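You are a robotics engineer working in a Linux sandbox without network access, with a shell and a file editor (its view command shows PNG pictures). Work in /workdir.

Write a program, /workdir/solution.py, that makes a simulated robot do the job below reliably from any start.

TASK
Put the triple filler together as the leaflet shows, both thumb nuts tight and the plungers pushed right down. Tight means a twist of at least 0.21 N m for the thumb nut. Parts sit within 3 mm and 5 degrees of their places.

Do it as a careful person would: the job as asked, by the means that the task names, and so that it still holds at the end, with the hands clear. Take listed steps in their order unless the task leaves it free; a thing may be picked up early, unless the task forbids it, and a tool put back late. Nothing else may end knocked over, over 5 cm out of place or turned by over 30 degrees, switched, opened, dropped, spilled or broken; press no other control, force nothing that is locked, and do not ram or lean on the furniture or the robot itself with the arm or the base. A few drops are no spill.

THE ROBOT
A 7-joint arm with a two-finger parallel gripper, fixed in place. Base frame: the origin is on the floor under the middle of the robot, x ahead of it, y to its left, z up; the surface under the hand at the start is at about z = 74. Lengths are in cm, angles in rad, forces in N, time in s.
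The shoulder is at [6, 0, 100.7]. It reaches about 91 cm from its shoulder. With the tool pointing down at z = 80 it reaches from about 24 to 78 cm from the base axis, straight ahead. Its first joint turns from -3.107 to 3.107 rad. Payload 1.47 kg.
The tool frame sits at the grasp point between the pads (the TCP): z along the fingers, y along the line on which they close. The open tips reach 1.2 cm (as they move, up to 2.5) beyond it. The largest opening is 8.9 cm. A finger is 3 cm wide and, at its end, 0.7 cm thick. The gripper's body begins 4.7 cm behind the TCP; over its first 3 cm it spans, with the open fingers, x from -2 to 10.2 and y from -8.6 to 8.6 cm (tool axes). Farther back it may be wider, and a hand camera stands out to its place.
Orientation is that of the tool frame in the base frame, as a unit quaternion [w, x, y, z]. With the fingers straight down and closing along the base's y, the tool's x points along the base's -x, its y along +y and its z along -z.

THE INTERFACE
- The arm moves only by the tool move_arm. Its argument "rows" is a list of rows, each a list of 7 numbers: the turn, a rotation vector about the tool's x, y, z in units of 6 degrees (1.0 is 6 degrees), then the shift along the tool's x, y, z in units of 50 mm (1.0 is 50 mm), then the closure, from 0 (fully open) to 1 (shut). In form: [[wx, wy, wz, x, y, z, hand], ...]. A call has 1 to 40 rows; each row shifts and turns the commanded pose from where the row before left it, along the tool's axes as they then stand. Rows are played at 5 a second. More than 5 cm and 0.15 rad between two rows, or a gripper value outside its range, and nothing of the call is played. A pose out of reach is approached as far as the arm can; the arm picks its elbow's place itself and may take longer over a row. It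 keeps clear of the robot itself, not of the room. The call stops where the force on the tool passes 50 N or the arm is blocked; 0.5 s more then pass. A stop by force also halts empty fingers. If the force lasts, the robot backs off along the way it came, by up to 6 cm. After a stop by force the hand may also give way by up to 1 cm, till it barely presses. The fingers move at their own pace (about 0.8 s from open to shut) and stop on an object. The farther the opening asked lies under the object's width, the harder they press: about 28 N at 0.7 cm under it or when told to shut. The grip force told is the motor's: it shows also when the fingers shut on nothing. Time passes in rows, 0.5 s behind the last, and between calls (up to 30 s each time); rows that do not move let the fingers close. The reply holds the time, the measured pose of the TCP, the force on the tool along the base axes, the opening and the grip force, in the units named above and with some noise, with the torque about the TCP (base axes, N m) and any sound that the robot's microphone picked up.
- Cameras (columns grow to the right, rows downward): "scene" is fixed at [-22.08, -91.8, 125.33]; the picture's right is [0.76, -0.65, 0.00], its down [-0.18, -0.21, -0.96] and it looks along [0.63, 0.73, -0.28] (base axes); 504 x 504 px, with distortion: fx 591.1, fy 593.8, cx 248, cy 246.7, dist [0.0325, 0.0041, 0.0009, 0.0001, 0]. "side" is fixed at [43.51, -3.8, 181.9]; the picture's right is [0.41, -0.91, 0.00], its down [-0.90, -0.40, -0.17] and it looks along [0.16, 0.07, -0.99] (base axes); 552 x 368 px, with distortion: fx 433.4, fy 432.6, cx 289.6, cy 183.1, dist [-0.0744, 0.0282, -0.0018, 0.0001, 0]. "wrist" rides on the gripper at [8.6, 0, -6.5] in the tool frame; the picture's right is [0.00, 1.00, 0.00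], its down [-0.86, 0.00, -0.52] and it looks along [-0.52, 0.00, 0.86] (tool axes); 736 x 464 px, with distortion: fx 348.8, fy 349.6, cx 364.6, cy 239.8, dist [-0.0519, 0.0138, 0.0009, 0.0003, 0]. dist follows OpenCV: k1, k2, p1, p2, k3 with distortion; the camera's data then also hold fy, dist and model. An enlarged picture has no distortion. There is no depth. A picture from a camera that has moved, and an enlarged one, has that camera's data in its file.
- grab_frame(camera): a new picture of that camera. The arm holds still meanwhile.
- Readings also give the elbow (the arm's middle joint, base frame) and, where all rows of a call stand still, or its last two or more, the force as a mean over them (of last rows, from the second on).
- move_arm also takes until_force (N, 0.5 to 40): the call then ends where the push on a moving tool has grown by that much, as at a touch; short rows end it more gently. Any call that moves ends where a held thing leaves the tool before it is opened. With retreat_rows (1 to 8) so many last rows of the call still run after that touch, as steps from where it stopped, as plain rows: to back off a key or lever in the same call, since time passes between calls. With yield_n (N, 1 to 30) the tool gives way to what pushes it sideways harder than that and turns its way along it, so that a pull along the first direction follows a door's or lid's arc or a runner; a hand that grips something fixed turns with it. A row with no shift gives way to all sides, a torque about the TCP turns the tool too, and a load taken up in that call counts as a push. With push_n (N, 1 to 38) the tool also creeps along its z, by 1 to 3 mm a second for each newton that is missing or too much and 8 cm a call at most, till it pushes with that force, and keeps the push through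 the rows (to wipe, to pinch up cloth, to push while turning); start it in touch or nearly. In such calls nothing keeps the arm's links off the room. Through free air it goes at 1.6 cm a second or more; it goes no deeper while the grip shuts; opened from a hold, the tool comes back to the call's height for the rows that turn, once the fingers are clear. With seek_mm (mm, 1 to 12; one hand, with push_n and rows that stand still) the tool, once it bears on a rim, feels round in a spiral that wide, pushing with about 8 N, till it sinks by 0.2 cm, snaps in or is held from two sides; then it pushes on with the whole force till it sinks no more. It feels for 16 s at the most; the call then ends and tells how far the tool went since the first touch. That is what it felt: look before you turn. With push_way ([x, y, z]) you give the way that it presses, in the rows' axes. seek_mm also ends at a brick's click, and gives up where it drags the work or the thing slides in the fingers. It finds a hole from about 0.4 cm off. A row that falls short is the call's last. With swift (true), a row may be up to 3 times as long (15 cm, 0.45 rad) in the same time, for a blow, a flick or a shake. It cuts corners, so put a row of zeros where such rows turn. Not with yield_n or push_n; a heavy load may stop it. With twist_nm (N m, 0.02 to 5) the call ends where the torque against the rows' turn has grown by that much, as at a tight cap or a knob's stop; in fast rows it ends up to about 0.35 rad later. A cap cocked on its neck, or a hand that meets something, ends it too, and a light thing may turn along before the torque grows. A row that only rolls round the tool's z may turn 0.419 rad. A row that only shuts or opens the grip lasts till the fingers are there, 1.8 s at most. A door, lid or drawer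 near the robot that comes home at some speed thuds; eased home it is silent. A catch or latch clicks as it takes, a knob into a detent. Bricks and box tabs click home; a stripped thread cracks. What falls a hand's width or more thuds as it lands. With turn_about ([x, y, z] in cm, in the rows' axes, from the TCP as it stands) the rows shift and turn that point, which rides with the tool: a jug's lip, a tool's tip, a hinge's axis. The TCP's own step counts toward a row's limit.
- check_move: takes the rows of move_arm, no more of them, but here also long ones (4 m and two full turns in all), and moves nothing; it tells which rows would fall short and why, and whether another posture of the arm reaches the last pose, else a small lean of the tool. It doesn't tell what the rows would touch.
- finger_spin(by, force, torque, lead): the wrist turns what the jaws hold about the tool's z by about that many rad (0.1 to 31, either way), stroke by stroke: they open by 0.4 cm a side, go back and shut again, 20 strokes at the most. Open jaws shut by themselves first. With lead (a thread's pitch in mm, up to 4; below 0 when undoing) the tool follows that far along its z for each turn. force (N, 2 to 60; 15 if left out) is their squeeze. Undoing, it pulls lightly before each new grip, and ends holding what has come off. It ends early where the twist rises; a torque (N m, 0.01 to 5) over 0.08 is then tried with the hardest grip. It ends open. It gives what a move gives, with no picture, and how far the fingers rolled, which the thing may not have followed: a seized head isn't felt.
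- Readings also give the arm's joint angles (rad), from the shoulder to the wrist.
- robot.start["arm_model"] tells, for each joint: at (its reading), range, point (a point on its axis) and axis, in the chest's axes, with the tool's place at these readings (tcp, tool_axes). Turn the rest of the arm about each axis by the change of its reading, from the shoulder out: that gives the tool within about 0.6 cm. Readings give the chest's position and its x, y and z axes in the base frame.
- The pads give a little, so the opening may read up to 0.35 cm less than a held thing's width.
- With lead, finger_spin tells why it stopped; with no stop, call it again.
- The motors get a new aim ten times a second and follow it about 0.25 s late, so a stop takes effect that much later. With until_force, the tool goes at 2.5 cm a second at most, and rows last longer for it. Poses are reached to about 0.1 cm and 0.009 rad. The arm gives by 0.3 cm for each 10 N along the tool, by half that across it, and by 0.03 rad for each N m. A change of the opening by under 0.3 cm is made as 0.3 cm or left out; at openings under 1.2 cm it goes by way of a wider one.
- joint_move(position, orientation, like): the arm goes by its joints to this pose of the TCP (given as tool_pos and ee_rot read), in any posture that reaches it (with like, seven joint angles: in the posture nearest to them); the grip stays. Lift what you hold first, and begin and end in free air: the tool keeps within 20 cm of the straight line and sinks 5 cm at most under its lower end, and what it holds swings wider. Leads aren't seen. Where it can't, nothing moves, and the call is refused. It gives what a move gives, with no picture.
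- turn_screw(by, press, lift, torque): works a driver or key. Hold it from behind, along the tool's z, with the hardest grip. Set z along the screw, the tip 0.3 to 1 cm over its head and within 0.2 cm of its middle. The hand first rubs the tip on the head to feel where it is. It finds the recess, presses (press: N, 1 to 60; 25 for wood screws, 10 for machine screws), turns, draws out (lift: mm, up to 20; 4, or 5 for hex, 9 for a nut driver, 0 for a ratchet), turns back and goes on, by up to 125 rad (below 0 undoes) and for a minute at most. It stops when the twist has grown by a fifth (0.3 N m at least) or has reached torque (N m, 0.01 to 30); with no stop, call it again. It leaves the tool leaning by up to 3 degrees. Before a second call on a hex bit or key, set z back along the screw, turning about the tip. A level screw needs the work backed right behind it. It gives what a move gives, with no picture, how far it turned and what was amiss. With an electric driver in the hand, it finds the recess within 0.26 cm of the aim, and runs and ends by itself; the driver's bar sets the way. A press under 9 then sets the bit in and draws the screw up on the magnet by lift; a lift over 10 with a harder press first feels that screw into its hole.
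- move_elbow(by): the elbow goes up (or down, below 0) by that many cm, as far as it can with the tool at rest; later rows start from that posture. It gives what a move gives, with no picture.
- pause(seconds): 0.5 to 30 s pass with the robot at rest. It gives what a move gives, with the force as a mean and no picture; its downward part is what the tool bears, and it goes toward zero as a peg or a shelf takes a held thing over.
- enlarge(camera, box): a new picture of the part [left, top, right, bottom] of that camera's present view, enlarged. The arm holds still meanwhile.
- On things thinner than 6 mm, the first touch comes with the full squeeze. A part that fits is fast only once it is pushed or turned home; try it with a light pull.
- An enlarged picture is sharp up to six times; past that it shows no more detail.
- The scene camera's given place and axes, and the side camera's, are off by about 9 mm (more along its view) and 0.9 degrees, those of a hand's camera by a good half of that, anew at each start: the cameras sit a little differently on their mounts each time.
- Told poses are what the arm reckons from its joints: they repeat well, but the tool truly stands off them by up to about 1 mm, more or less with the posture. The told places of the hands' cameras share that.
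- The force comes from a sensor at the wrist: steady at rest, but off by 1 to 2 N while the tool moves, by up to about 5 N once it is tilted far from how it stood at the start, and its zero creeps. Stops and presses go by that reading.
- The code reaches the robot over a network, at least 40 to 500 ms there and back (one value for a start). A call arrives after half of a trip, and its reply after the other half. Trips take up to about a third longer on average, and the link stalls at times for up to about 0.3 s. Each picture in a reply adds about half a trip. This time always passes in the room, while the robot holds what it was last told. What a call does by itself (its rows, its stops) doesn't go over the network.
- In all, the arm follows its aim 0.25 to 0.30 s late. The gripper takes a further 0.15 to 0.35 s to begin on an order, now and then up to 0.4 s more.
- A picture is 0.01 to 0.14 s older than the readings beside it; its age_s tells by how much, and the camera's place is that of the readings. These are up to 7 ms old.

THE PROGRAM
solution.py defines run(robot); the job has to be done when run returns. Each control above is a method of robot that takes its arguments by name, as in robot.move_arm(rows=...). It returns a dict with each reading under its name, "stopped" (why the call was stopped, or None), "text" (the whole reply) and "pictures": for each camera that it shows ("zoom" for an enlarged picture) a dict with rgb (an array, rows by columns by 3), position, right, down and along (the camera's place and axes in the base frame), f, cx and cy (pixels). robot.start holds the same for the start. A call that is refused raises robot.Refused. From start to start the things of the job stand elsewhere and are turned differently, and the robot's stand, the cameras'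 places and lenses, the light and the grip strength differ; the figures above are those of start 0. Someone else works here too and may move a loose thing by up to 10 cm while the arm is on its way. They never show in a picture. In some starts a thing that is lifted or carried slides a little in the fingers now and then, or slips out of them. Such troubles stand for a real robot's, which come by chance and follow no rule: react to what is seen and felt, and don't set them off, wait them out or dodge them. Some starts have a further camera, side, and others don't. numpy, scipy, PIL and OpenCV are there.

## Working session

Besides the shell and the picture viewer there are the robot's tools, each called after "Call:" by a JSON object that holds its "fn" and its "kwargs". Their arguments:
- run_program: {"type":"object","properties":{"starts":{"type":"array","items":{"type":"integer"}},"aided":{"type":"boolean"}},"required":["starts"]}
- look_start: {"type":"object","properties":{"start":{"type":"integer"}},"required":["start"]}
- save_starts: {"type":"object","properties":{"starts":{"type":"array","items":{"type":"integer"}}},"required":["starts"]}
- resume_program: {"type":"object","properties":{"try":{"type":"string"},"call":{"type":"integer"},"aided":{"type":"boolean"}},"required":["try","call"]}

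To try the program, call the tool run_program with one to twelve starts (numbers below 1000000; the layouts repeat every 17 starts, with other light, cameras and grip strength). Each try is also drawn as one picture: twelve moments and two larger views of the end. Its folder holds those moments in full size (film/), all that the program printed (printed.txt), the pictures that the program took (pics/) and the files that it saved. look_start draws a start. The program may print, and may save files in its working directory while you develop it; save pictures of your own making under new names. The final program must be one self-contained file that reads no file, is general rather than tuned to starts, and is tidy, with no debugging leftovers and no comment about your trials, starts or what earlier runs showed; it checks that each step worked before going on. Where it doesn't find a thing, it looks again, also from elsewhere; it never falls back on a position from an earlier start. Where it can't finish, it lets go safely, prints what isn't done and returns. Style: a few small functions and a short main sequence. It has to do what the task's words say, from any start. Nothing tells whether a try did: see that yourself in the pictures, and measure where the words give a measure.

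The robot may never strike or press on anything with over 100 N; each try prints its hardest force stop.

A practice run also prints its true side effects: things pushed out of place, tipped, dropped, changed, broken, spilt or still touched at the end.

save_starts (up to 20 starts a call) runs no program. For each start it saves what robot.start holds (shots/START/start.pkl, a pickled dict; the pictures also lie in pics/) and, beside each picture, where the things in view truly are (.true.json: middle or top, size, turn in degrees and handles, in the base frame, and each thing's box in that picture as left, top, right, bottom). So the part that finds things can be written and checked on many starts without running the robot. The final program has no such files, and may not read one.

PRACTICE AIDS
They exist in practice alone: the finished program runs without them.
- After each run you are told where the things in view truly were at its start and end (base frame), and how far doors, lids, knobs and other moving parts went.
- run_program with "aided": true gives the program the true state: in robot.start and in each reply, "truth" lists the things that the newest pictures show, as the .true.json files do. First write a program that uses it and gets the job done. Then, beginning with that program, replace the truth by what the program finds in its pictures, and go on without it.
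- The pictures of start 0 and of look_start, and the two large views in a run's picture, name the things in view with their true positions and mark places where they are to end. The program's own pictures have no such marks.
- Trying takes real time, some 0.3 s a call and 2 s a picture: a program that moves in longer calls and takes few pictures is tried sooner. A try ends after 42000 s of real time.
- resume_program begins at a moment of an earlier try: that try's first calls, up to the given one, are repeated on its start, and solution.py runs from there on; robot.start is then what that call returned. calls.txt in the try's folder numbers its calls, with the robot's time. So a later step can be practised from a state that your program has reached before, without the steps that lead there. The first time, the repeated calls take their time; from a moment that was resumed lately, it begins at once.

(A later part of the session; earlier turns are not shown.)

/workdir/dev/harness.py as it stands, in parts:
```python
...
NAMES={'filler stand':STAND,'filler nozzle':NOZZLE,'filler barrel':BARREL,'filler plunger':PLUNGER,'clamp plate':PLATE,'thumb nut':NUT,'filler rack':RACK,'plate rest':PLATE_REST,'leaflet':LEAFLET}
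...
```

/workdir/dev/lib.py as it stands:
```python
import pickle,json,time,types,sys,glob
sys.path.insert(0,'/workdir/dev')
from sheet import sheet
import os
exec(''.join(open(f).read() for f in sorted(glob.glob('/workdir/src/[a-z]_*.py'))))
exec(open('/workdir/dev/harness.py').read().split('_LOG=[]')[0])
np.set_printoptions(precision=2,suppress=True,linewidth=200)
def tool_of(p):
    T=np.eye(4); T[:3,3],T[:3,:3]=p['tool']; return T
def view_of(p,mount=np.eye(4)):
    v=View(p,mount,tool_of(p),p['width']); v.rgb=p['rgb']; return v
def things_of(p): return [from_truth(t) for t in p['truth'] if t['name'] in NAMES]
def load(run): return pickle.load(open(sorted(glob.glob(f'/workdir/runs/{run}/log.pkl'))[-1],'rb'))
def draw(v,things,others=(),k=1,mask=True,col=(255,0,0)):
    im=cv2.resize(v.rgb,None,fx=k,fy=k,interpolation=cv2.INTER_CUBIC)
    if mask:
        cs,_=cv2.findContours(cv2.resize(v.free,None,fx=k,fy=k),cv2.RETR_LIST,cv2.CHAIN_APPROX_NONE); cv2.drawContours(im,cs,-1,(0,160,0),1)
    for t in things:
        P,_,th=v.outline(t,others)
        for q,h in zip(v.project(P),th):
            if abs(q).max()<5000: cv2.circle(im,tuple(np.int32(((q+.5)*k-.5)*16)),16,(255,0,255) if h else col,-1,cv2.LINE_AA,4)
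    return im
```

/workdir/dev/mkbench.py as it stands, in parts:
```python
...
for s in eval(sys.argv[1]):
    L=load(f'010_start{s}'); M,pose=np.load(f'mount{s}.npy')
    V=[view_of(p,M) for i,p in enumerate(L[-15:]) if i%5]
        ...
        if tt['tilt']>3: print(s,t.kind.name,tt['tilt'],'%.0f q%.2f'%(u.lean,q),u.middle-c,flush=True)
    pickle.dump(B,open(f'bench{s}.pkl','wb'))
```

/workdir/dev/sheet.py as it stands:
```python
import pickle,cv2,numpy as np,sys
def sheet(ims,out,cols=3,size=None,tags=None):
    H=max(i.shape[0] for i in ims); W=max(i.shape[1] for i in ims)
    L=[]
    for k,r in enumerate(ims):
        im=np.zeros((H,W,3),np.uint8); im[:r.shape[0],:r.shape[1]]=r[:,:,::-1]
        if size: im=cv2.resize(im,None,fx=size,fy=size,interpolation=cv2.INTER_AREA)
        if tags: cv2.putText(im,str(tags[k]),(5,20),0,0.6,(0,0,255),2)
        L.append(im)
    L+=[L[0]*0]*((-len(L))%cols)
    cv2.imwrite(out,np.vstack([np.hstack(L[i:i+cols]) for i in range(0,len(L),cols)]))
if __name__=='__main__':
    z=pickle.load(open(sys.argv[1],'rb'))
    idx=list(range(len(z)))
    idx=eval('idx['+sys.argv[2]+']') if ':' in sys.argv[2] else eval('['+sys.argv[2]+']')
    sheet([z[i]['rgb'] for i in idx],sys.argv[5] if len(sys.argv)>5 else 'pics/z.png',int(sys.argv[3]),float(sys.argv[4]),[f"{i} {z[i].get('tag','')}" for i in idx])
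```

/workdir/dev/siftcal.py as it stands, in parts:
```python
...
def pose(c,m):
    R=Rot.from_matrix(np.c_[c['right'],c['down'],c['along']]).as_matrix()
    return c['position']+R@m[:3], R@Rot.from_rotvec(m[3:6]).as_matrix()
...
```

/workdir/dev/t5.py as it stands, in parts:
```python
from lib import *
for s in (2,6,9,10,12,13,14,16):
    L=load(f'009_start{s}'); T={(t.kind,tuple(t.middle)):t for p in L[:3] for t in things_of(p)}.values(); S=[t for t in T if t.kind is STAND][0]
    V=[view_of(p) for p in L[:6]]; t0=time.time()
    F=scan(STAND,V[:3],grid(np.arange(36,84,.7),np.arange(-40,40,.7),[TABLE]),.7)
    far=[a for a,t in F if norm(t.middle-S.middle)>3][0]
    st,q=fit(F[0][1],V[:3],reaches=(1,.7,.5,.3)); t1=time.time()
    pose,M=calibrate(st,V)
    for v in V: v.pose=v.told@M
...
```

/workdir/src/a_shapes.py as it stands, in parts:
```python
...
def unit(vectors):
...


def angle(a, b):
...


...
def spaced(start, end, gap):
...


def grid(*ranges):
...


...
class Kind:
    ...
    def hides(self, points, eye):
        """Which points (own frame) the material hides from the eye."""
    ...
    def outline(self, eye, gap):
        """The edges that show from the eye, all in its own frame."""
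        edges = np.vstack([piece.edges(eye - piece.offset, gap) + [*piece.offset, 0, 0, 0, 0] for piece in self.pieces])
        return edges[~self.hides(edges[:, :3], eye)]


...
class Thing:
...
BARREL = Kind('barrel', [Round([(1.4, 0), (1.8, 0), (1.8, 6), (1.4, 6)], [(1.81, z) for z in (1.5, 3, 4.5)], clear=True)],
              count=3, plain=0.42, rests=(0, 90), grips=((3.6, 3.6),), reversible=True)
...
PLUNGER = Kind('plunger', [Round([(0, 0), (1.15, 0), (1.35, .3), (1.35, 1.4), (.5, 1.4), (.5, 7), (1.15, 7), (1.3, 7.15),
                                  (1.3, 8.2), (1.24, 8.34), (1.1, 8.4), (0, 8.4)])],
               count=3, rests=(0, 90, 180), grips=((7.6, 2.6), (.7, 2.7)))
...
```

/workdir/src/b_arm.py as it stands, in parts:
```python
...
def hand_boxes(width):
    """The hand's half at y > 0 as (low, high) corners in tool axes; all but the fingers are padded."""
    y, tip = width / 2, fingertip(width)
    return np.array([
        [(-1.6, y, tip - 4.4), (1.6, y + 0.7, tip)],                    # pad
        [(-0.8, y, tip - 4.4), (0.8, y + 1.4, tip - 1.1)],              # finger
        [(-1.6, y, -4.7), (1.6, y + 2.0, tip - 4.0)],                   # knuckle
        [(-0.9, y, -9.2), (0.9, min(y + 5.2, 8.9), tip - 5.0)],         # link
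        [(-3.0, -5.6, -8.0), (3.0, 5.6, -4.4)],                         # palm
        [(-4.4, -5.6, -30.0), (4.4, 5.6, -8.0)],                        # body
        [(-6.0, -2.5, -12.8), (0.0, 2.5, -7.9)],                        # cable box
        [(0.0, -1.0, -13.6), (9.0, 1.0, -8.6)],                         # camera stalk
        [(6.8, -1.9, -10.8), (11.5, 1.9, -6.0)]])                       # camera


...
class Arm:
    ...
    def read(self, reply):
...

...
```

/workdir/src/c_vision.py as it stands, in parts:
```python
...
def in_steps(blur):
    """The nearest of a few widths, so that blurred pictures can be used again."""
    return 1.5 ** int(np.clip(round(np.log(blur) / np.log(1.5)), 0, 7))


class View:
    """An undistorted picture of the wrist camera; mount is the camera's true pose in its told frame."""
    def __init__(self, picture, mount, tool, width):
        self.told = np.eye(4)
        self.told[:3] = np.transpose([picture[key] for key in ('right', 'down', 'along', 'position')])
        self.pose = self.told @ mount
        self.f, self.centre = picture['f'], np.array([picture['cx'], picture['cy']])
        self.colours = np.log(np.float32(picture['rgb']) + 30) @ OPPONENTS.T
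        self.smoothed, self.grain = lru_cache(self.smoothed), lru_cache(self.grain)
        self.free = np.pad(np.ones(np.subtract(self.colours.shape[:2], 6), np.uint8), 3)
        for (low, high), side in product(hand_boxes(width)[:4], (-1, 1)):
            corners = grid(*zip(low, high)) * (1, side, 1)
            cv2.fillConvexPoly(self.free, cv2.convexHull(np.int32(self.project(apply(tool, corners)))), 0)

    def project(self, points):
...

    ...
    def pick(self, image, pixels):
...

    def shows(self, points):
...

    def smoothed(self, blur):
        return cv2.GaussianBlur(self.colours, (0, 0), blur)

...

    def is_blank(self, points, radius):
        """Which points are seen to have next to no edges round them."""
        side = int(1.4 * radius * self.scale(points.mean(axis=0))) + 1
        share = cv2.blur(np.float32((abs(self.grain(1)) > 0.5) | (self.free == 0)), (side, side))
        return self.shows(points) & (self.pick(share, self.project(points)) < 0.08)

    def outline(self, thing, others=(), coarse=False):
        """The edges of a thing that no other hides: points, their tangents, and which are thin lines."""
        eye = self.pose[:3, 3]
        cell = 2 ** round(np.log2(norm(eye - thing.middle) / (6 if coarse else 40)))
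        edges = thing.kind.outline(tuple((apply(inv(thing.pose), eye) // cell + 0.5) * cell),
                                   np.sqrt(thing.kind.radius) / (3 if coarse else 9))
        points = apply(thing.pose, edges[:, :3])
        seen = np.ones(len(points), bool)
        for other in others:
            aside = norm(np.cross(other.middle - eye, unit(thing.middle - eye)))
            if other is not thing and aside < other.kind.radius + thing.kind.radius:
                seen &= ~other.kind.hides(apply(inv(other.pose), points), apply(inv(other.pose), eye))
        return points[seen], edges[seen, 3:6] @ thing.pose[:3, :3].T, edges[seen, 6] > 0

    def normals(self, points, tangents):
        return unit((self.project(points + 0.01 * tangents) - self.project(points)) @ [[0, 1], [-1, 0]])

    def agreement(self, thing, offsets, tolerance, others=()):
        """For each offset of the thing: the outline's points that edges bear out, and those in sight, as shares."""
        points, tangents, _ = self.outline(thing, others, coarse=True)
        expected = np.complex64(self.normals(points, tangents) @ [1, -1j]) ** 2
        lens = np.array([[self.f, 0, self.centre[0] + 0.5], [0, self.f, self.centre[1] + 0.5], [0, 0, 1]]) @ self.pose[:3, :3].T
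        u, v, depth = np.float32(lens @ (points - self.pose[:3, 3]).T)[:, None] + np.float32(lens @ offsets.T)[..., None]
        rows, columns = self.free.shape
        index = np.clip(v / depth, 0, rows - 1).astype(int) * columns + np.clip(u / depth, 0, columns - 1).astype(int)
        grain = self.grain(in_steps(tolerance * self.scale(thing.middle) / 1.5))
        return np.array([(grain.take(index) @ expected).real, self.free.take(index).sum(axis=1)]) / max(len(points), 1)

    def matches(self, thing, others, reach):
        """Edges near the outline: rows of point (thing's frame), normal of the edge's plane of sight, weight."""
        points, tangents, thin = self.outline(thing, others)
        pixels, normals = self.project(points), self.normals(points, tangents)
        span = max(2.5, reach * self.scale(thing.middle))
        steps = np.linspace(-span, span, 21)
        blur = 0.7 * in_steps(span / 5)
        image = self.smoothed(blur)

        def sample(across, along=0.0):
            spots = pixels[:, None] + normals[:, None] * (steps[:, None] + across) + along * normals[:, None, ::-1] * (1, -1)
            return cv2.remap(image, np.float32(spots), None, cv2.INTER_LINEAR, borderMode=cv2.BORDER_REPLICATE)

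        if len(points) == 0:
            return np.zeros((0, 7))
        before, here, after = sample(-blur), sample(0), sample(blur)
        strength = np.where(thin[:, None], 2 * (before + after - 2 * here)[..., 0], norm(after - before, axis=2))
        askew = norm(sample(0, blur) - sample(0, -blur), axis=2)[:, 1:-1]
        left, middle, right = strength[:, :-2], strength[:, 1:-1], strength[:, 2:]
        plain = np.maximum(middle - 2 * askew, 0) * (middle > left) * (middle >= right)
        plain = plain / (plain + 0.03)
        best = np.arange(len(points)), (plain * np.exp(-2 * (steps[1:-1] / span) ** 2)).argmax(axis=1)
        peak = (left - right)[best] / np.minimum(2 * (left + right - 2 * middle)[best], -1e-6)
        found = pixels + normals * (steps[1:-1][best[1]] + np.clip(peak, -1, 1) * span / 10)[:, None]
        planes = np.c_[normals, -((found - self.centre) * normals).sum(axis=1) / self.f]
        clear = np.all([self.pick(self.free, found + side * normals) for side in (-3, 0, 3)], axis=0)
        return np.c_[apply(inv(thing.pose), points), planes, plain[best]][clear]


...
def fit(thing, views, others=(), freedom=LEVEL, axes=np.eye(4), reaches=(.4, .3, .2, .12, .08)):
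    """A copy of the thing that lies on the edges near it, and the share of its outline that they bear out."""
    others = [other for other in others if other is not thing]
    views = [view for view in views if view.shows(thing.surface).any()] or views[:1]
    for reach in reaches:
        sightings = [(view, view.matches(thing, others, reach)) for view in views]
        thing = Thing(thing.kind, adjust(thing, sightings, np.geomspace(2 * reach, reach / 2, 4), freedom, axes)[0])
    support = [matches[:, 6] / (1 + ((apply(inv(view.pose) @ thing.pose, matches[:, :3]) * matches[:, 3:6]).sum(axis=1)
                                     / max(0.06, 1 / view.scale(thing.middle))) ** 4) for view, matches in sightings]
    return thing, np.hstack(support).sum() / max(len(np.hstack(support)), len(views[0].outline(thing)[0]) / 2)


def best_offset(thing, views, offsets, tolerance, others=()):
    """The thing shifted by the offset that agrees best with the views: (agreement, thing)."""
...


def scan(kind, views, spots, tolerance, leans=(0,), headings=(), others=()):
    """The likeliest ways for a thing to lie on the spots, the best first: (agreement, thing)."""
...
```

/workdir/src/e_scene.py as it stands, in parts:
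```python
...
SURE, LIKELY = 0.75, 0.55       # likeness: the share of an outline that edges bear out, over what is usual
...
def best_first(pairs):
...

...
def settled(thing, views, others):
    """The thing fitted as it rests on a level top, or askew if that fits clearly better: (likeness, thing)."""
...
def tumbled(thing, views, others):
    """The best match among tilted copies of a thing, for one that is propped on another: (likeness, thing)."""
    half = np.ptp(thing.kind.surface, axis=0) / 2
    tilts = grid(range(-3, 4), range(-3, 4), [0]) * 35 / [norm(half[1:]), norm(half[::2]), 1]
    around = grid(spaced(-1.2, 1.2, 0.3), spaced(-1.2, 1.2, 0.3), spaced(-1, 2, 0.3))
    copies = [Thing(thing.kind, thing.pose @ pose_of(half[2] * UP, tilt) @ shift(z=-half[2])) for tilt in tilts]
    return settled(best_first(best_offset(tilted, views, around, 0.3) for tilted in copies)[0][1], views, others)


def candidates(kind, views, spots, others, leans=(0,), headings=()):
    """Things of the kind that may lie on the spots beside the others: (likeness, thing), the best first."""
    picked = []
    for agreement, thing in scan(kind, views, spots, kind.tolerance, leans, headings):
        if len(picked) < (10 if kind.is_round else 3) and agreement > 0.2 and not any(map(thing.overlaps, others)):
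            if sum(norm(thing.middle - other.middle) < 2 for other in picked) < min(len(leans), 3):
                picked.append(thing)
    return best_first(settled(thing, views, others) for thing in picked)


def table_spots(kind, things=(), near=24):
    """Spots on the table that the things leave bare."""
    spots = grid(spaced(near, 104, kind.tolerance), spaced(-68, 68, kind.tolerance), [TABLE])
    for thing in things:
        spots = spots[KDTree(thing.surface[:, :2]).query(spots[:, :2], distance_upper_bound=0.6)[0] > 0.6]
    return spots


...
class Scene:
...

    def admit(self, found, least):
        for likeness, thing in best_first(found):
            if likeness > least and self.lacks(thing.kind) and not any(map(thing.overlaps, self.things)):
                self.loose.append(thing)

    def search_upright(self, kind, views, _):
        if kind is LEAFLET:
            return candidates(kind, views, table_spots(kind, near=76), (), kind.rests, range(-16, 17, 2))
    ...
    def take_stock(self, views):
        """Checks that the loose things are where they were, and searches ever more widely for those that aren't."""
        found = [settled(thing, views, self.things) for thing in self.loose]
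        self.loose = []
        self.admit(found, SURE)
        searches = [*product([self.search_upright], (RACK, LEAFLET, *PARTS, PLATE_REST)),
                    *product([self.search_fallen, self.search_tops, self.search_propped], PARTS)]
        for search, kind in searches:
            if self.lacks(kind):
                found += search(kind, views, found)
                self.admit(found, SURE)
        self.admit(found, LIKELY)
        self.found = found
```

```bash
cd /workdir && python3 - <<'E'
s=open('src/a_shapes.py').read()
s=s.replace('''        return edges[~self.hides(edges[:, :3], eye)]''','''        seen_length = norm(np.cross(edges[:, 3:6], unit(edges[:, :3] - eye)), axis=1).cumsum()
        edges = edges[np.diff(seen_length // 1, prepend=0) > 0]
        return edges[~self.hides(edges[:, :3], eye)]''').replace('"""The edges that show from the eye, all in its own frame."""','"""The edges that show from the eye, evenly spaced as seen, all in its own frame."""')
open('src/a_shapes.py','w').write(s)
v=open('src/c_vision.py').read()
v=v.replace("corners = grid(*zip(low, high)) * (1, side, 1)","corners = grid(*zip(low - 0.1, high + (0.2, 0.3, 0.1))) * (1, side, 1)").replace("len(views[0].outline(thing)[0]) / 2)","0.7 * len(views[0].outline(thing)[0]))")
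open('src/c_vision.py','w').write(v)
b=open('src/b_arm.py').read()
b=b.replace("[(-0.9, y, -9.2), (0.9, min(y + 5.2, 8.9), tip - 5.0)], ","[(-1.1, y, -9.2), (1.1, min(y + 5.2, 8.9), tip - 4.6)], ")
open('src/b_arm.py','w').write(b)
E
cd dev; cat > t12.py <<'E'
from lib import *
import lib
def mk(pre,post,dog,div,floor):
    def grain(self,blur):
        im=self.smoothed(blur*pre)
        if dog: im=im-dog*self.smoothed(blur*pre*3)
        down,right=np.gradient(im,axis=(0,1))
        square=((right+1j*down)**2).sum(axis=2)
        real,imag,size=(cv2.GaussianBlur(np.float32(p),(0,0),blur*post) for p in (square.real,square.imag,abs(square)))
        return self.free*(real+1j*imag)/(size+5*np.quantile(size,.3)+(floor/blur)**2+div*cv2.GaussianBlur(size,(0,0),blur*3))
    return grain
VAR=eval(sys.argv[1])
for var in VAR:
    View.grain=mk(*var); R=[]
    for s in (17,20,22,25,28):
        L=load(f'010_start{s}'); M,pose=np.load(f'mount{s}.npy')
        V=[view_of(p,M) for i,p in enumerate(L[-15:]) if i%5]
        for n,P,q in pickle.load(open(f'bench{s}.pkl','rb')):
            t=Thing(NAMES[n],P)
            if q<.55 or not t.kind.is_round or t.lean<5 or min(abs(t.lean-r) for r in t.kind.rests)>5 or (t.kind is PLUNGER and s!=22): continue
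            c=t.middle; F=scan(t.kind,V,grid(c[0]+np.arange(-2.55,2.6,.3),c[1]+np.arange(-2.5,2.6,.3),[74]),.3,t.kind.rests)
            ok=[norm(f.middle-c)<.6 and (angle(f.pose[:3,2],P[:3,2])<25 or t.kind in(BARREL,PLUNGER) and angle(f.pose[:3,2],P[:3,2])>155) for a,f in F]
            i=ok.index(True) if any(ok) else 99
            R.append((t.kind.name[-3:],i,F[i][0] if any(ok) else 0,F[ok.index(False)][0]))
    R.sort(); print(var,'%.3f'%np.mean([np.log((a+.01)/b) for _,_,a,b in R]),' '.join('%s%d:%.2f/%.2f'%r for r in R).replace('0.','.'),flush=True)
E
export OMP_NUM_THREADS=1 OPENBLAS_NUM_THREADS=1; time (python3 t12.py "[(.7,.5,0,0,.006),(.35,.8,0,0,.02),(.35,.8,.8,0,.02),(.35,.8,0,.3,.02)]" & python3 t12.py "[(.7,.5,0,.3,.006),(.35,.8,0,0,.05),(.35,.5,.8,.1,.02),(.35,.5,0,0,.05)]"; wait)
```

```text
(0.7, 0.5, 0, 0, 0.006) 0.159 ger0:.64/.45 ger0:.66/.46 nut0:.49/.43 nut0:.61/.57 nut0:.75/.74 rel0:.23/.21 rel0:.48/.39 rel11:.29/.39 zle0:.39/.36 zle0:.42/.40 zle0:.42/.40 zle0:.45/.37 zle0:.59/.44 zle0:.65/.46
(0.7, 0.5, 0, 0.3, 0.006) 0.236 ger0:.51/.33 ger0:.54/.37 nut0:.37/.31 nut0:.49/.46 nut0:.61/.59 rel0:.18/.16 rel0:.40/.33 rel5:.25/.28 zle0:.28/.23 zle0:.32/.27 zle0:.33/.28 zle0:.35/.26 zle0:.46/.32 zle0:.49/.32
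(0.35, 0.8, 0, 0, 0.02) 0.227 ger0:.62/.43 ger0:.64/.44 nut0:.38/.37 nut0:.57/.54 nut1:.70/.71 rel0:.25/.17 rel0:.35/.34 rel0:.49/.40 zle0:.37/.30 zle0:.40/.38 zle0:.42/.33 zle0:.49/.33 zle0:.59/.45 zle0:.61/.44
(0.35, 0.8, 0, 0, 0.05) 0.257 ger0:.61/.42 ger0:.62/.43 nut0:.36/.34 nut0:.54/.51 nut0:.67/.66 rel0:.19/.14 rel0:.31/.30 rel0:.40/.32 zle0:.36/.26 zle0:.38/.28 zle0:.39/.35 zle0:.48/.30 zle0:.57/.39 zle0:.57/.43
(0.35, 0.8, 0.8, 0, 0.02) 0.302 ger0:.62/.44 ger0:.64/.42 nut0:.32/.32 nut0:.54/.49 nut0:.66/.65 rel0:.22/.15 rel0:.36/.31 rel0:.48/.39 zle0:.37/.28 zle0:.38/.26 zle0:.40/.30 zle0:.53/.32 zle0:.61/.39 zle0:.61/.45
(0.35, 0.5, 0.8, 0.1, 0.02) 0.396 ger0:.59/.41 ger0:.61/.39 nut0:.50/.42 nut0:.65/.57 nut1:.32/.32 rel0:.21/.13 rel0:.37/.27 rel0:.46/.36 zle0:.39/.20 zle0:.39/.27 zle0:.39/.23 zle0:.54/.29 zle0:.57/.32 zle0:.58/.39
Still running in the background as job /tmp/bash_jobs.1000/275617ab92a6 (pid 3070).
```

```bash
tail -n 2 /tmp/bash_jobs.1000/275617ab92a6/stdout; kill -- -$(cat /tmp/bash_jobs.1000/275617ab92a6/pid); free -m; cd /workdir/dev; export OMP_NUM_THREADS=1 OPENBLAS_NUM_THREADS=1; timeout 400 python3 -m cProfile -s tottime t12.py "[(.35,.35,1,.1,.015)]" | head -20
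```

```text
(0.35, 0.5, 0.8, 0.1, 0.02) 0.396 ger0:.59/.41 ger0:.61/.39 nut0:.50/.42 nut0:.65/.57 nut1:.32/.32 rel0:.21/.13 rel0:.37/.27 rel0:.46/.36 zle0:.39/.20 zle0:.39/.27 zle0:.39/.23 zle0:.54/.29 zle0:.57/.32 zle0:.58/.39
(0.35, 0.5, 0, 0, 0.05) 0.307 ger0:.63/.43 ger0:.65/.45 nut0:.41/.38 nut0:.57/.50 nut0:.71/.67 rel0:.19/.14 rel0:.35/.30 rel0:.41/.31 zle0:.39/.31 zle0:.40/.27 zle0:.42/.31 zle0:.51/.32 zle0:.60/.43 zle0:.61/.40
               total        used        free      shared  buff/cache   available
Mem:            3987         398        3382          13         424        3588
Swap:              0           0           0
(0.35, 0.35, 1, 0.1, 0.015) 0.411 ger0:.57/.41 ger0:.59/.39 nut0:.32/.31 nut0:.50/.41 nut0:.64/.53 rel0:.20/.14 rel0:.37/.27 rel0:.46/.38 zle0:.39/.23 zle0:.39/.20 zle0:.42/.26 zle0:.55/.28 zle0:.57/.33 zle0:.59/.40
         4534355 function calls (4519656 primitive calls) in 8.779 seconds

   Ordered by: internal time

   ncalls  tottime  percall  cumtime  percall filename:lineno(function)
    55806    1.025    0.000    1.025    0.000 {method 'reduce' of 'numpy.ufunc' objects}
      594    0.818    0.001    0.818    0.001 {GaussianBlur}
       99    0.544    0.005    0.551    0.006 _function_base_impl.py:994(gradient)
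       99    0.532    0.005    3.192    0.032 t12.py:4(grain)
       99    0.313    0.003    0.313    0.003 {method 'partition' of 'numpy.ndarray' objects}
    90979    0.309    0.000    0.321    0.000 <string>:47(apply)
     6343    0.307    0.000    4.399    0.001 <string>:575(agreement)
    35150    0.286    0.000    0.832    0.000 <string>:526(project)
    24119    0.280    0.000    0.388    0.000 _index_tricks_impl.py:344(__getitem__)
    48004    0.242    0.000    0.538    0.000 _linalg.py:557(inv)
    12686    0.222    0.000    0.222    0.000 {method 'take' of 'numpy.ndarray' objects}
       60    0.163    0.003    0.224    0.004 <string>:514(__init__)
    21984    0.163    0.000    0.525    0.000 <string>:534(pick)
     6343    0.161    0.000    1.620    0.000 <string>:558(outline)bash: kill: (-3070) - No such process
```

```bash
cd /workdir && python3 - <<'E'
v=open('src/c_vision.py').read()
v=v.replace('''        self.smoothed, self.grain = lru_cache(self.smoothed), lru_cache(self.grain)
''','')
a=v.index('    def smoothed(self'); b=v.index('    def is_blank')
v=v[:a]+'''    @lru_cache(24)
    def smoothed(self, blur):
        return cv2.GaussianBlur(self.colours, (0, 0), blur)

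    @lru_cache(48)
    def grain(self, blur):
        """Each pixel's edge direction as a complex number with the angle doubled; soft shadows count little."""
        sharp, soft = (cv2.GaussianBlur(self.colours, (0, 0), blur * share) for share in (0.35, 1))
        down, right = np.gradient(sharp - 0.9 * soft, axis=(0, 1))
        square = ((right + 1j * down) ** 2).sum(axis=2)
        real, imaginary, size = (cv2.GaussianBlur(np.float32(part), (0, 0), blur * 0.45)
                                 for part in (square.real, square.imag, abs(square)))
        faint = 5 * np.quantile(size, 0.3) + (0.015 / blur) ** 2 + 0.1 * cv2.GaussianBlur(size, (0, 0), blur * 3)
        return np.complex64(self.free * (real + 1j * imaginary) / (size + faint))

'''+v[b:]
a=v.index('    def is_blank'); b=v.index('    def outline')
v=v[:a]+'''    def is_blank(self, points, radius):
        """Which points are seen to have next to no edges round them."""
        shown = self.shows(points)
        if not shown.any():
            return shown
        scale = self.scale(points[shown].mean(axis=0))
        busy = (abs(self.grain(in_steps(0.2 * scale))) > 0.3) | (self.free == 0)
        share = cv2.blur(np.float32(busy), (int(1.4 * radius * scale) + 1,) * 2)
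        return shown & (self.pick(share, self.project(points)) < 0.03)

'''+v[b:]
v=v.replace("np.log(1.5)), 0, 7))","np.log(1.5)), 1, 7))").replace("blur = 0.7 * in_steps(span / 5)","blur = in_steps(span / 3.3) / 2.1")
open('src/c_vision.py','w').write(v)
E
sed -i 's/agreement > 0.2 and/agreement > 0.12 and/' src/e_scene.py
cd dev; export OMP_NUM_THREADS=1 OPENBLAS_NUM_THREADS=1; time (timeout 500 python3 t10.py 17,25,20 >/tmp/a 2>&1 & timeout 500 python3 t10.py 22,28,32 >/tmp/b 2>&1; wait); cat /tmp/a /tmp/b
```

```text
17 12s  leaflet [93.  1. 87.] l29 q1.22
17 68s  leaflet [93.  1. 87.] l29 q0.99
25 11s arrel 0>0 d0.2 q0.79;  leaflet [ 92. -11.  87.] l29 q0.74
25 74s arrel 90>90 d0.2 q0.96; unger 90>90 d0.1 q0.79; arrel 0>0 d0.2 q0.99; unger 90>93 d0.2 q0.87; plate 17>15 d0.3 q0.95; MISS thumb nut [ 61. -18.  75.] t48 (0.42);  leaflet [ 93. -21.  87.] l29 q0.99; FALSE thumb nut [31. 65. 75.] l90 q0.83
20 20s arrel 0>0 d0.1 q0.79; MISS nozzle [76. 14. 76.] t0 (0.74); arrel 0>0 d0.1 q0.78; arrel 0>0 d0.1 q0.76;  leaflet [93. -2. 87.] l29 q1.25; FALSE nozzle [63.  3. 77.] l0 q0.88
20 68s MISS nozzle [63.  7. 80.] t85 (0.00); MISS nozzle [63. -2. 79.] t0 (0.00); MISS plunger [63.  2. 84.] t6 (0.51); MISS clamp plate [64. -7. 87.] t73 (0.00); MISS thumb nut [ 59. -11.  75.] t90 (0.39);  leaflet [93. -2. 87.] l29 q1.10; FALSE thumb nut [69. 26. 78.] l21 q0.69
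22 31s ozzle 0>0 d0.1 q0.66; MISS barrel [ 79. -25.  77.] t0 (0.54); MISS nozzle [82. 25. 76.] t0 (0.63); arrel 0>0 d0.1 q0.62; arrel 0>0 d0.1 q0.78;  leaflet [92. -2. 87.] l29 q1.19; FALSE nozzle [52. -7. 77.] l0 q0.85; FALSE barrel [32. 64. 76.] l90 q0.57
22 67s MISS nozzle [52. -8. 79.] t0 (0.00); arrel 90>90 d0.1 q0.65; ozzle 117>114 d0.2 q0.60; ozzle 62>62 d0.1 q0.77; plate 7>6 d0.1 q0.75;  leaflet [92. -2. 87.] l29 q0.85; FALSE nozzle [51. -3. 77.] l9 q0.61
28 16s ozzle 0>0 d0.1 q0.79; MISS barrel [ 55. -17.  77.] t0 (0.73);  leaflet [93.  5. 87.] l29 q1.22; FALSE barrel [61. -8. 77.] l90 q0.84
28 67s MISS nozzle [64.  0. 79.] t0 (0.00); MISS plunger [28.  3. 75.] t90 (0.00); plate 171>8 d0.1 q0.77; MISS thumb nut [72. -3. 75.] t90 (0.00); MISS thumb nut [72. -0. 75.] t0 (0.00);  leaflet [93.  5. 87.] l29 q1.11; FALSE thumb nut [63. -0. 80.] l22 q0.69; FALSE thumb nut [69. 27. 78.] l0 q0.63; FALSE nozzle [63.  5. 77.] l8 q0.59
32 11s  leaflet [93. -4. 87.] l29 q0.69
32 40s MISS nozzle [ 48. -14.  79.] t0 (0.00); MISS clamp plate [ 55. -20.  75.] t19 (0.91); MISS thumb nut [64.  9. 76.] t133 (0.41);  leaflet [93. -4. 87.] l29 q0.82; FALSE thumb nut [92. 68. 75.] l90 q0.78; FALSE clamp plate [41. 65. 77.] l47 q0.94; FALSE nozzle [71. 64. 77.] l62 q0.63
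real	4m13.525s
user	8m2.091s
sys	0m0.765s
```

```bash
cd /workdir && python3 - <<'E'
v=open('src/c_vision.py').read()
v=v.replace("np.complex64(self.free * (real + 1j * imaginary) / (size + faint))","np.complex64((real + 1j * imaginary) / (size + faint))")
v=v.replace('''        return np.array([(grain.take(index) @ expected).real, self.free.take(index).sum(axis=1)]) / max(len(points), 1)''','''        free = self.free.take(index)
        return np.array([((grain.take(index) * free) @ expected).real, free.sum(axis=1)]) / max(len(points), 1)''')
v=v.replace('''    def normals(self, points, tangents):''','''    def strike_out(self, thing):
        """Masks the outline of a thing, so that its edges aren't taken for those of another."""
        if self.shows(thing.surface).any():
            points, tangents, _ = self.outline(thing)
            dashes = self.project(points[:, None] + tangents[:, None] * [[-0.25], [0.25]])
            cv2.polylines(self.free, np.int32(dashes + 0.5), False, 0, 2)

    def normals(self, points, tangents):''')
open('src/c_vision.py','w').write(v)
e=open('src/e_scene.py').read()
e=e.replace("spaced(-68, 68,","spaced(-58, 58,")
e=e.replace('''    def admit(self, found, least):''','''    def admit(self, found, least, views):''').replace('''                self.loose.append(thing)
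''','''                self.loose.append(thing)
                for view in views:
                    view.strike_out(thing)
''').replace("self.admit(found, SURE)","self.admit(found, SURE, views)").replace("self.admit(found, LIKELY)","self.admit(found, LIKELY, views)")
e=e.replace('''        self.loose = []
''','''        self.loose = []
        for view in views:
            view.strike_out(self.stand)
''')
e=e.replace('''    return settled(best_first(best_offset(tilted, views, around, 0.3) for tilted in copies)[0][1], views, others)''','''    ranked = best_first(best_offset(tilted, views, around, 0.3) for tilted in copies)
    return best_first(settled(tilted, views, others) for _, tilted in ranked[:4])[0]''')
open('src/e_scene.py','w').write(e)
E
cd dev; export OMP_NUM_THREADS=1 OPENBLAS_NUM_THREADS=1; time (timeout 500 python3 t10.py 17,25,20 >/tmp/a 2>&1 & timeout 500 python3 t10.py 22,28,32 >/tmp/b 2>&1; wait); cat /tmp/a /tmp/b
```

```text
17 11s  leaflet [93.  1. 87.] l29 q1.22
17 59s plate 5>5 d0.0 q0.75;  leaflet [93.  1. 87.] l29 q0.99
25 10s arrel 0>0 d0.2 q0.81;  leaflet [ 92. -11.  87.] l29 q0.74
25 86s arrel 90>90 d0.2 q0.96; unger 90>90 d0.1 q0.79; arrel 0>0 d0.2 q1.00; unger 90>93 d0.2 q0.89; plate 17>15 d0.3 q0.94; MISS thumb nut [ 61. -18.  75.] t48 (0.48);  leaflet [ 92. -11.  87.] l29 q0.72; FALSE thumb nut [96. 12. 76.] l83 q0.70
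20 25s ozzle 0>0 d0.1 q0.77; arrel 0>0 d0.1 q0.78; arrel 0>0 d0.1 q0.78;  leaflet [93. -2. 87.] l29 q1.25
20 72s MISS nozzle [63.  7. 80.] t85 (0.00); unger 0>0 d0.1 q0.80; MISS nozzle [63. -2. 79.] t0 (0.00); MISS plunger [63.  2. 84.] t6 (0.59); MISS clamp plate [64. -7. 87.] t73 (0.00);  leaflet [93. -2. 87.] l29 q1.10; FALSE clamp plate [85.  4. 75.] l47 q0.63; FALSE plunger [83. 10. 78.] l0 q0.56
22 33s ozzle 0>12 d0.4 q0.66; MISS barrel [ 79. -25.  77.] t0 (0.53); ozzle 0>0 d0.1 q0.61; arrel 0>0 d0.1 q0.62; arrel 0>0 d0.1 q0.80;  leaflet [92. -2. 87.] l29 q1.19
22 72s MISS nozzle [52. -8. 79.] t0 (0.47); arrel 90>90 d0.1 q0.65; ozzle 117>114 d0.2 q0.60; ozzle 62>62 d0.1 q0.77;  leaflet [92. -2. 87.] l29 q0.85; FALSE nozzle [52. -7. 81.] l167 q0.78
28 20s ozzle 0>0 d0.1 q0.78; arrel 0>0 d0.1 q0.80; arrel 0>0 d0.1 q0.74;  leaflet [93.  5. 87.] l29 q0.80
28 62s MISS nozzle [64.  0. 79.] t0 (0.00); MISS plunger [28.  3. 75.] t90 (0.00); MISS thumb nut [72. -3. 75.] t90 (0.19); MISS thumb nut [72. -0. 75.] t0 (0.00);  leaflet [93.  5. 87.] l29 q1.11; FALSE nozzle [63. -0. 82.] l180 q0.76
32 12s  leaflet [93. -4. 87.] l29 q0.67
32 59s MISS nozzle [ 48. -14.  79.] t0 (0.00); MISS thumb nut [64.  9. 76.] t133 (0.39);  leaflet [93.  6. 87.] l29 q0.85; FALSE nozzle [ 91. -23.  77.] l47 q0.65; FALSE thumb nut [ 50. -21.  75.] l6 q0.58
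real	4m24.915s
user	8m37.558s
sys	0m1.126s
```

```bash
cd /workdir; grep -h finger_spin runs/00[3-8]*/log.txt | sed -e "s/'//g" | cut -c1-520; grep -h -m2 "as was asked" runs/008_start1/log.txt runs/010*/log.txt | cut -c1-420 | head -4; grep -m2 enlarge runs/008_start1/log.txt; cd dev;  export OMP_NUM_THREADS=1 OPENBLAS_NUM_THREADS=1; sed -i '/np.save/d' t5.py; timeout 300 python3 t5.py; python3 -c "
from lib import *
L=load('008_start1'); print([p['rgb'].shape for p in L[:6]], L[1]['right'], L[1].keys())"
```

```text
141 finger_spin {by: 31, force: 15, torque: 0.35, lead: 1.25} t276.5 p[56.49, 15.36, 89.68] F[0.0, 0.2, 0.3] T[-0.03, -0.01, 0.02] w4.2 g0.0 mean force: [-0.21, 0.13, 0.35] | fingers rolled: 18.5 | strokes: 7
143 finger_spin {by: 31, force: 15, torque: 0.35, lead: 1.25} t339.0 p[56.45, 15.3, 89.45] F[0.0, 0.2, 0.5] T[-0.05, 0.01, 0.03] w4.2 g0.1 mean force: [-0.02, 0.26, 0.39] | fingers rolled: 15.708 | strokes: 6
145 finger_spin {by: 31, force: 15, torque: 0.35, lead: 1.25} t387.6 p[56.49, 15.37, 89.31] F[0.1, 0.0, 0.3] T[-0.01, 0.01, 0.02] w4.24 g0.0 mean force: [-0.07, 0.09, 0.4] | fingers rolled: 9.18 | strokes: 5 | stopped: the twist at the wrist rose to the torque asked for
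161 finger_spin {by: 31, force: 15, torque: 0.35, lead: 1.25} t481.2 p[52.11, -3.71, 89.81] F[-0.1, 0.2, 0.5] T[-0.03, 0.0, 0.02] w4.08 g0.1 mean force: [0.11, 0.2, 0.57] | fingers rolled: 16.127 | strokes: 8 | stopped: it turns too hard, or the strokes slip, at about 0.26 N m
139 move_arm {'rows': 6, 'until_force': 5} t212.8 p[56.44, 15.32, 89.95] F[-1.6, 2.4, 0.8] T[0.02, -0.02, 0.01] w2.76 g21.4 stopped in row 6: the force on the tool changed by as much as was asked; the commanded pose now lies on the row's line, as far along as the tool got
159 move_arm {'rows': 6, 'until_force': 5} t409.2 p[52.18, -3.74, 90.14] F[0.4, -0.2, 1.0] T[-0.05, 0.03, 0.04] w2.68 g21.9 stopped in row 6: the force on the tool changed by as much as was asked; the commanded pose now lies on the row's line, as far along as the tool got
2 enlarge {'camera': 'wrist', 'box': [0, 0, 736, 464]} pic0
8 enlarge {'camera': 'wrist', 'box': [236.73, 209.3, 493.73, 464.0]} pic1
2 2.7 0.4s 0.51/0.34 mount [ 0.08  0.52 -1.02] [-0.1  -0.02  0.07] err [-0.03  0.1   0.  ] 0.21 [0.56 0.64 0.53 0.62 0.58 0.66]
6 1.7 0.4s 0.51/0.20 mount [-0.03 -0.22 -1.18] [ 0.45 -0.01  0.09] err [-0.08 -0.03  0.  ] 0.1 [0.56 0.65 0.53 0.65 0.56 0.65]
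9 1.6 0.4s 0.60/0.35 mount [ 0.14 -0.52 -0.13] [ 0.04 -0.35 -0.35] err [0.04 0.07 0.  ] -0.21 [0.65 0.73 0.65 0.68 0.68 0.72]
10 1.7 0.4s 0.59/0.36 mount [ 0.07  0.15 -0.3 ] [-0.07 -0.08 -0.02] err [0.03 0.09 0.  ] 0.44 [0.61 0.64 0.6  0.62 0.66 0.7 ]
12 1.8 0.4s 0.58/0.32 mount [ 0.19  0.01 -0.26] [-0.12  0.16 -0.09] err [-0.07 -0.06  0.  ] -0.02 [0.6  0.69 0.6  0.69 0.61 0.7 ]
13 1.6 0.4s 0.53/0.26 mount [0.06 0.07 0.48] [-0.3  -0.24  0.22] err [ 0.03 -0.03  0.  ] 0.46 [0.6  0.7  0.6  0.67 0.69 0.68]
14 1.5 0.4s 0.51/0.20 mount [ 0.14  0.53 -0.74] [-0.09  0.37 -0.02] err [-0.    0.01  0.  ] 0.14 [0.62 0.66 0.55 0.67 0.66 0.63]
16 1.6 0.4s 0.50/0.26 mount [-0.41 -0.4   0.5 ] [-0.37 -0.38  0.41] err [-0.06 -0.04  0.  ] -0.46 [0.53 0.66 0.57 0.72 0.63 0.63]
[(461, 736, 3), (461, 736, 3), (461, 736, 3), (461, 736, 3), (461, 736, 3), (461, 736, 3)] [ 0.51 -0.86  0.  ] dict_keys(['position', 'right', 'down', 'along', 'f', 'cx', 'cy', 'age_s', 'rgb', 'n', 'truth', 'read', 'tag', 'tool', 'width'])
```

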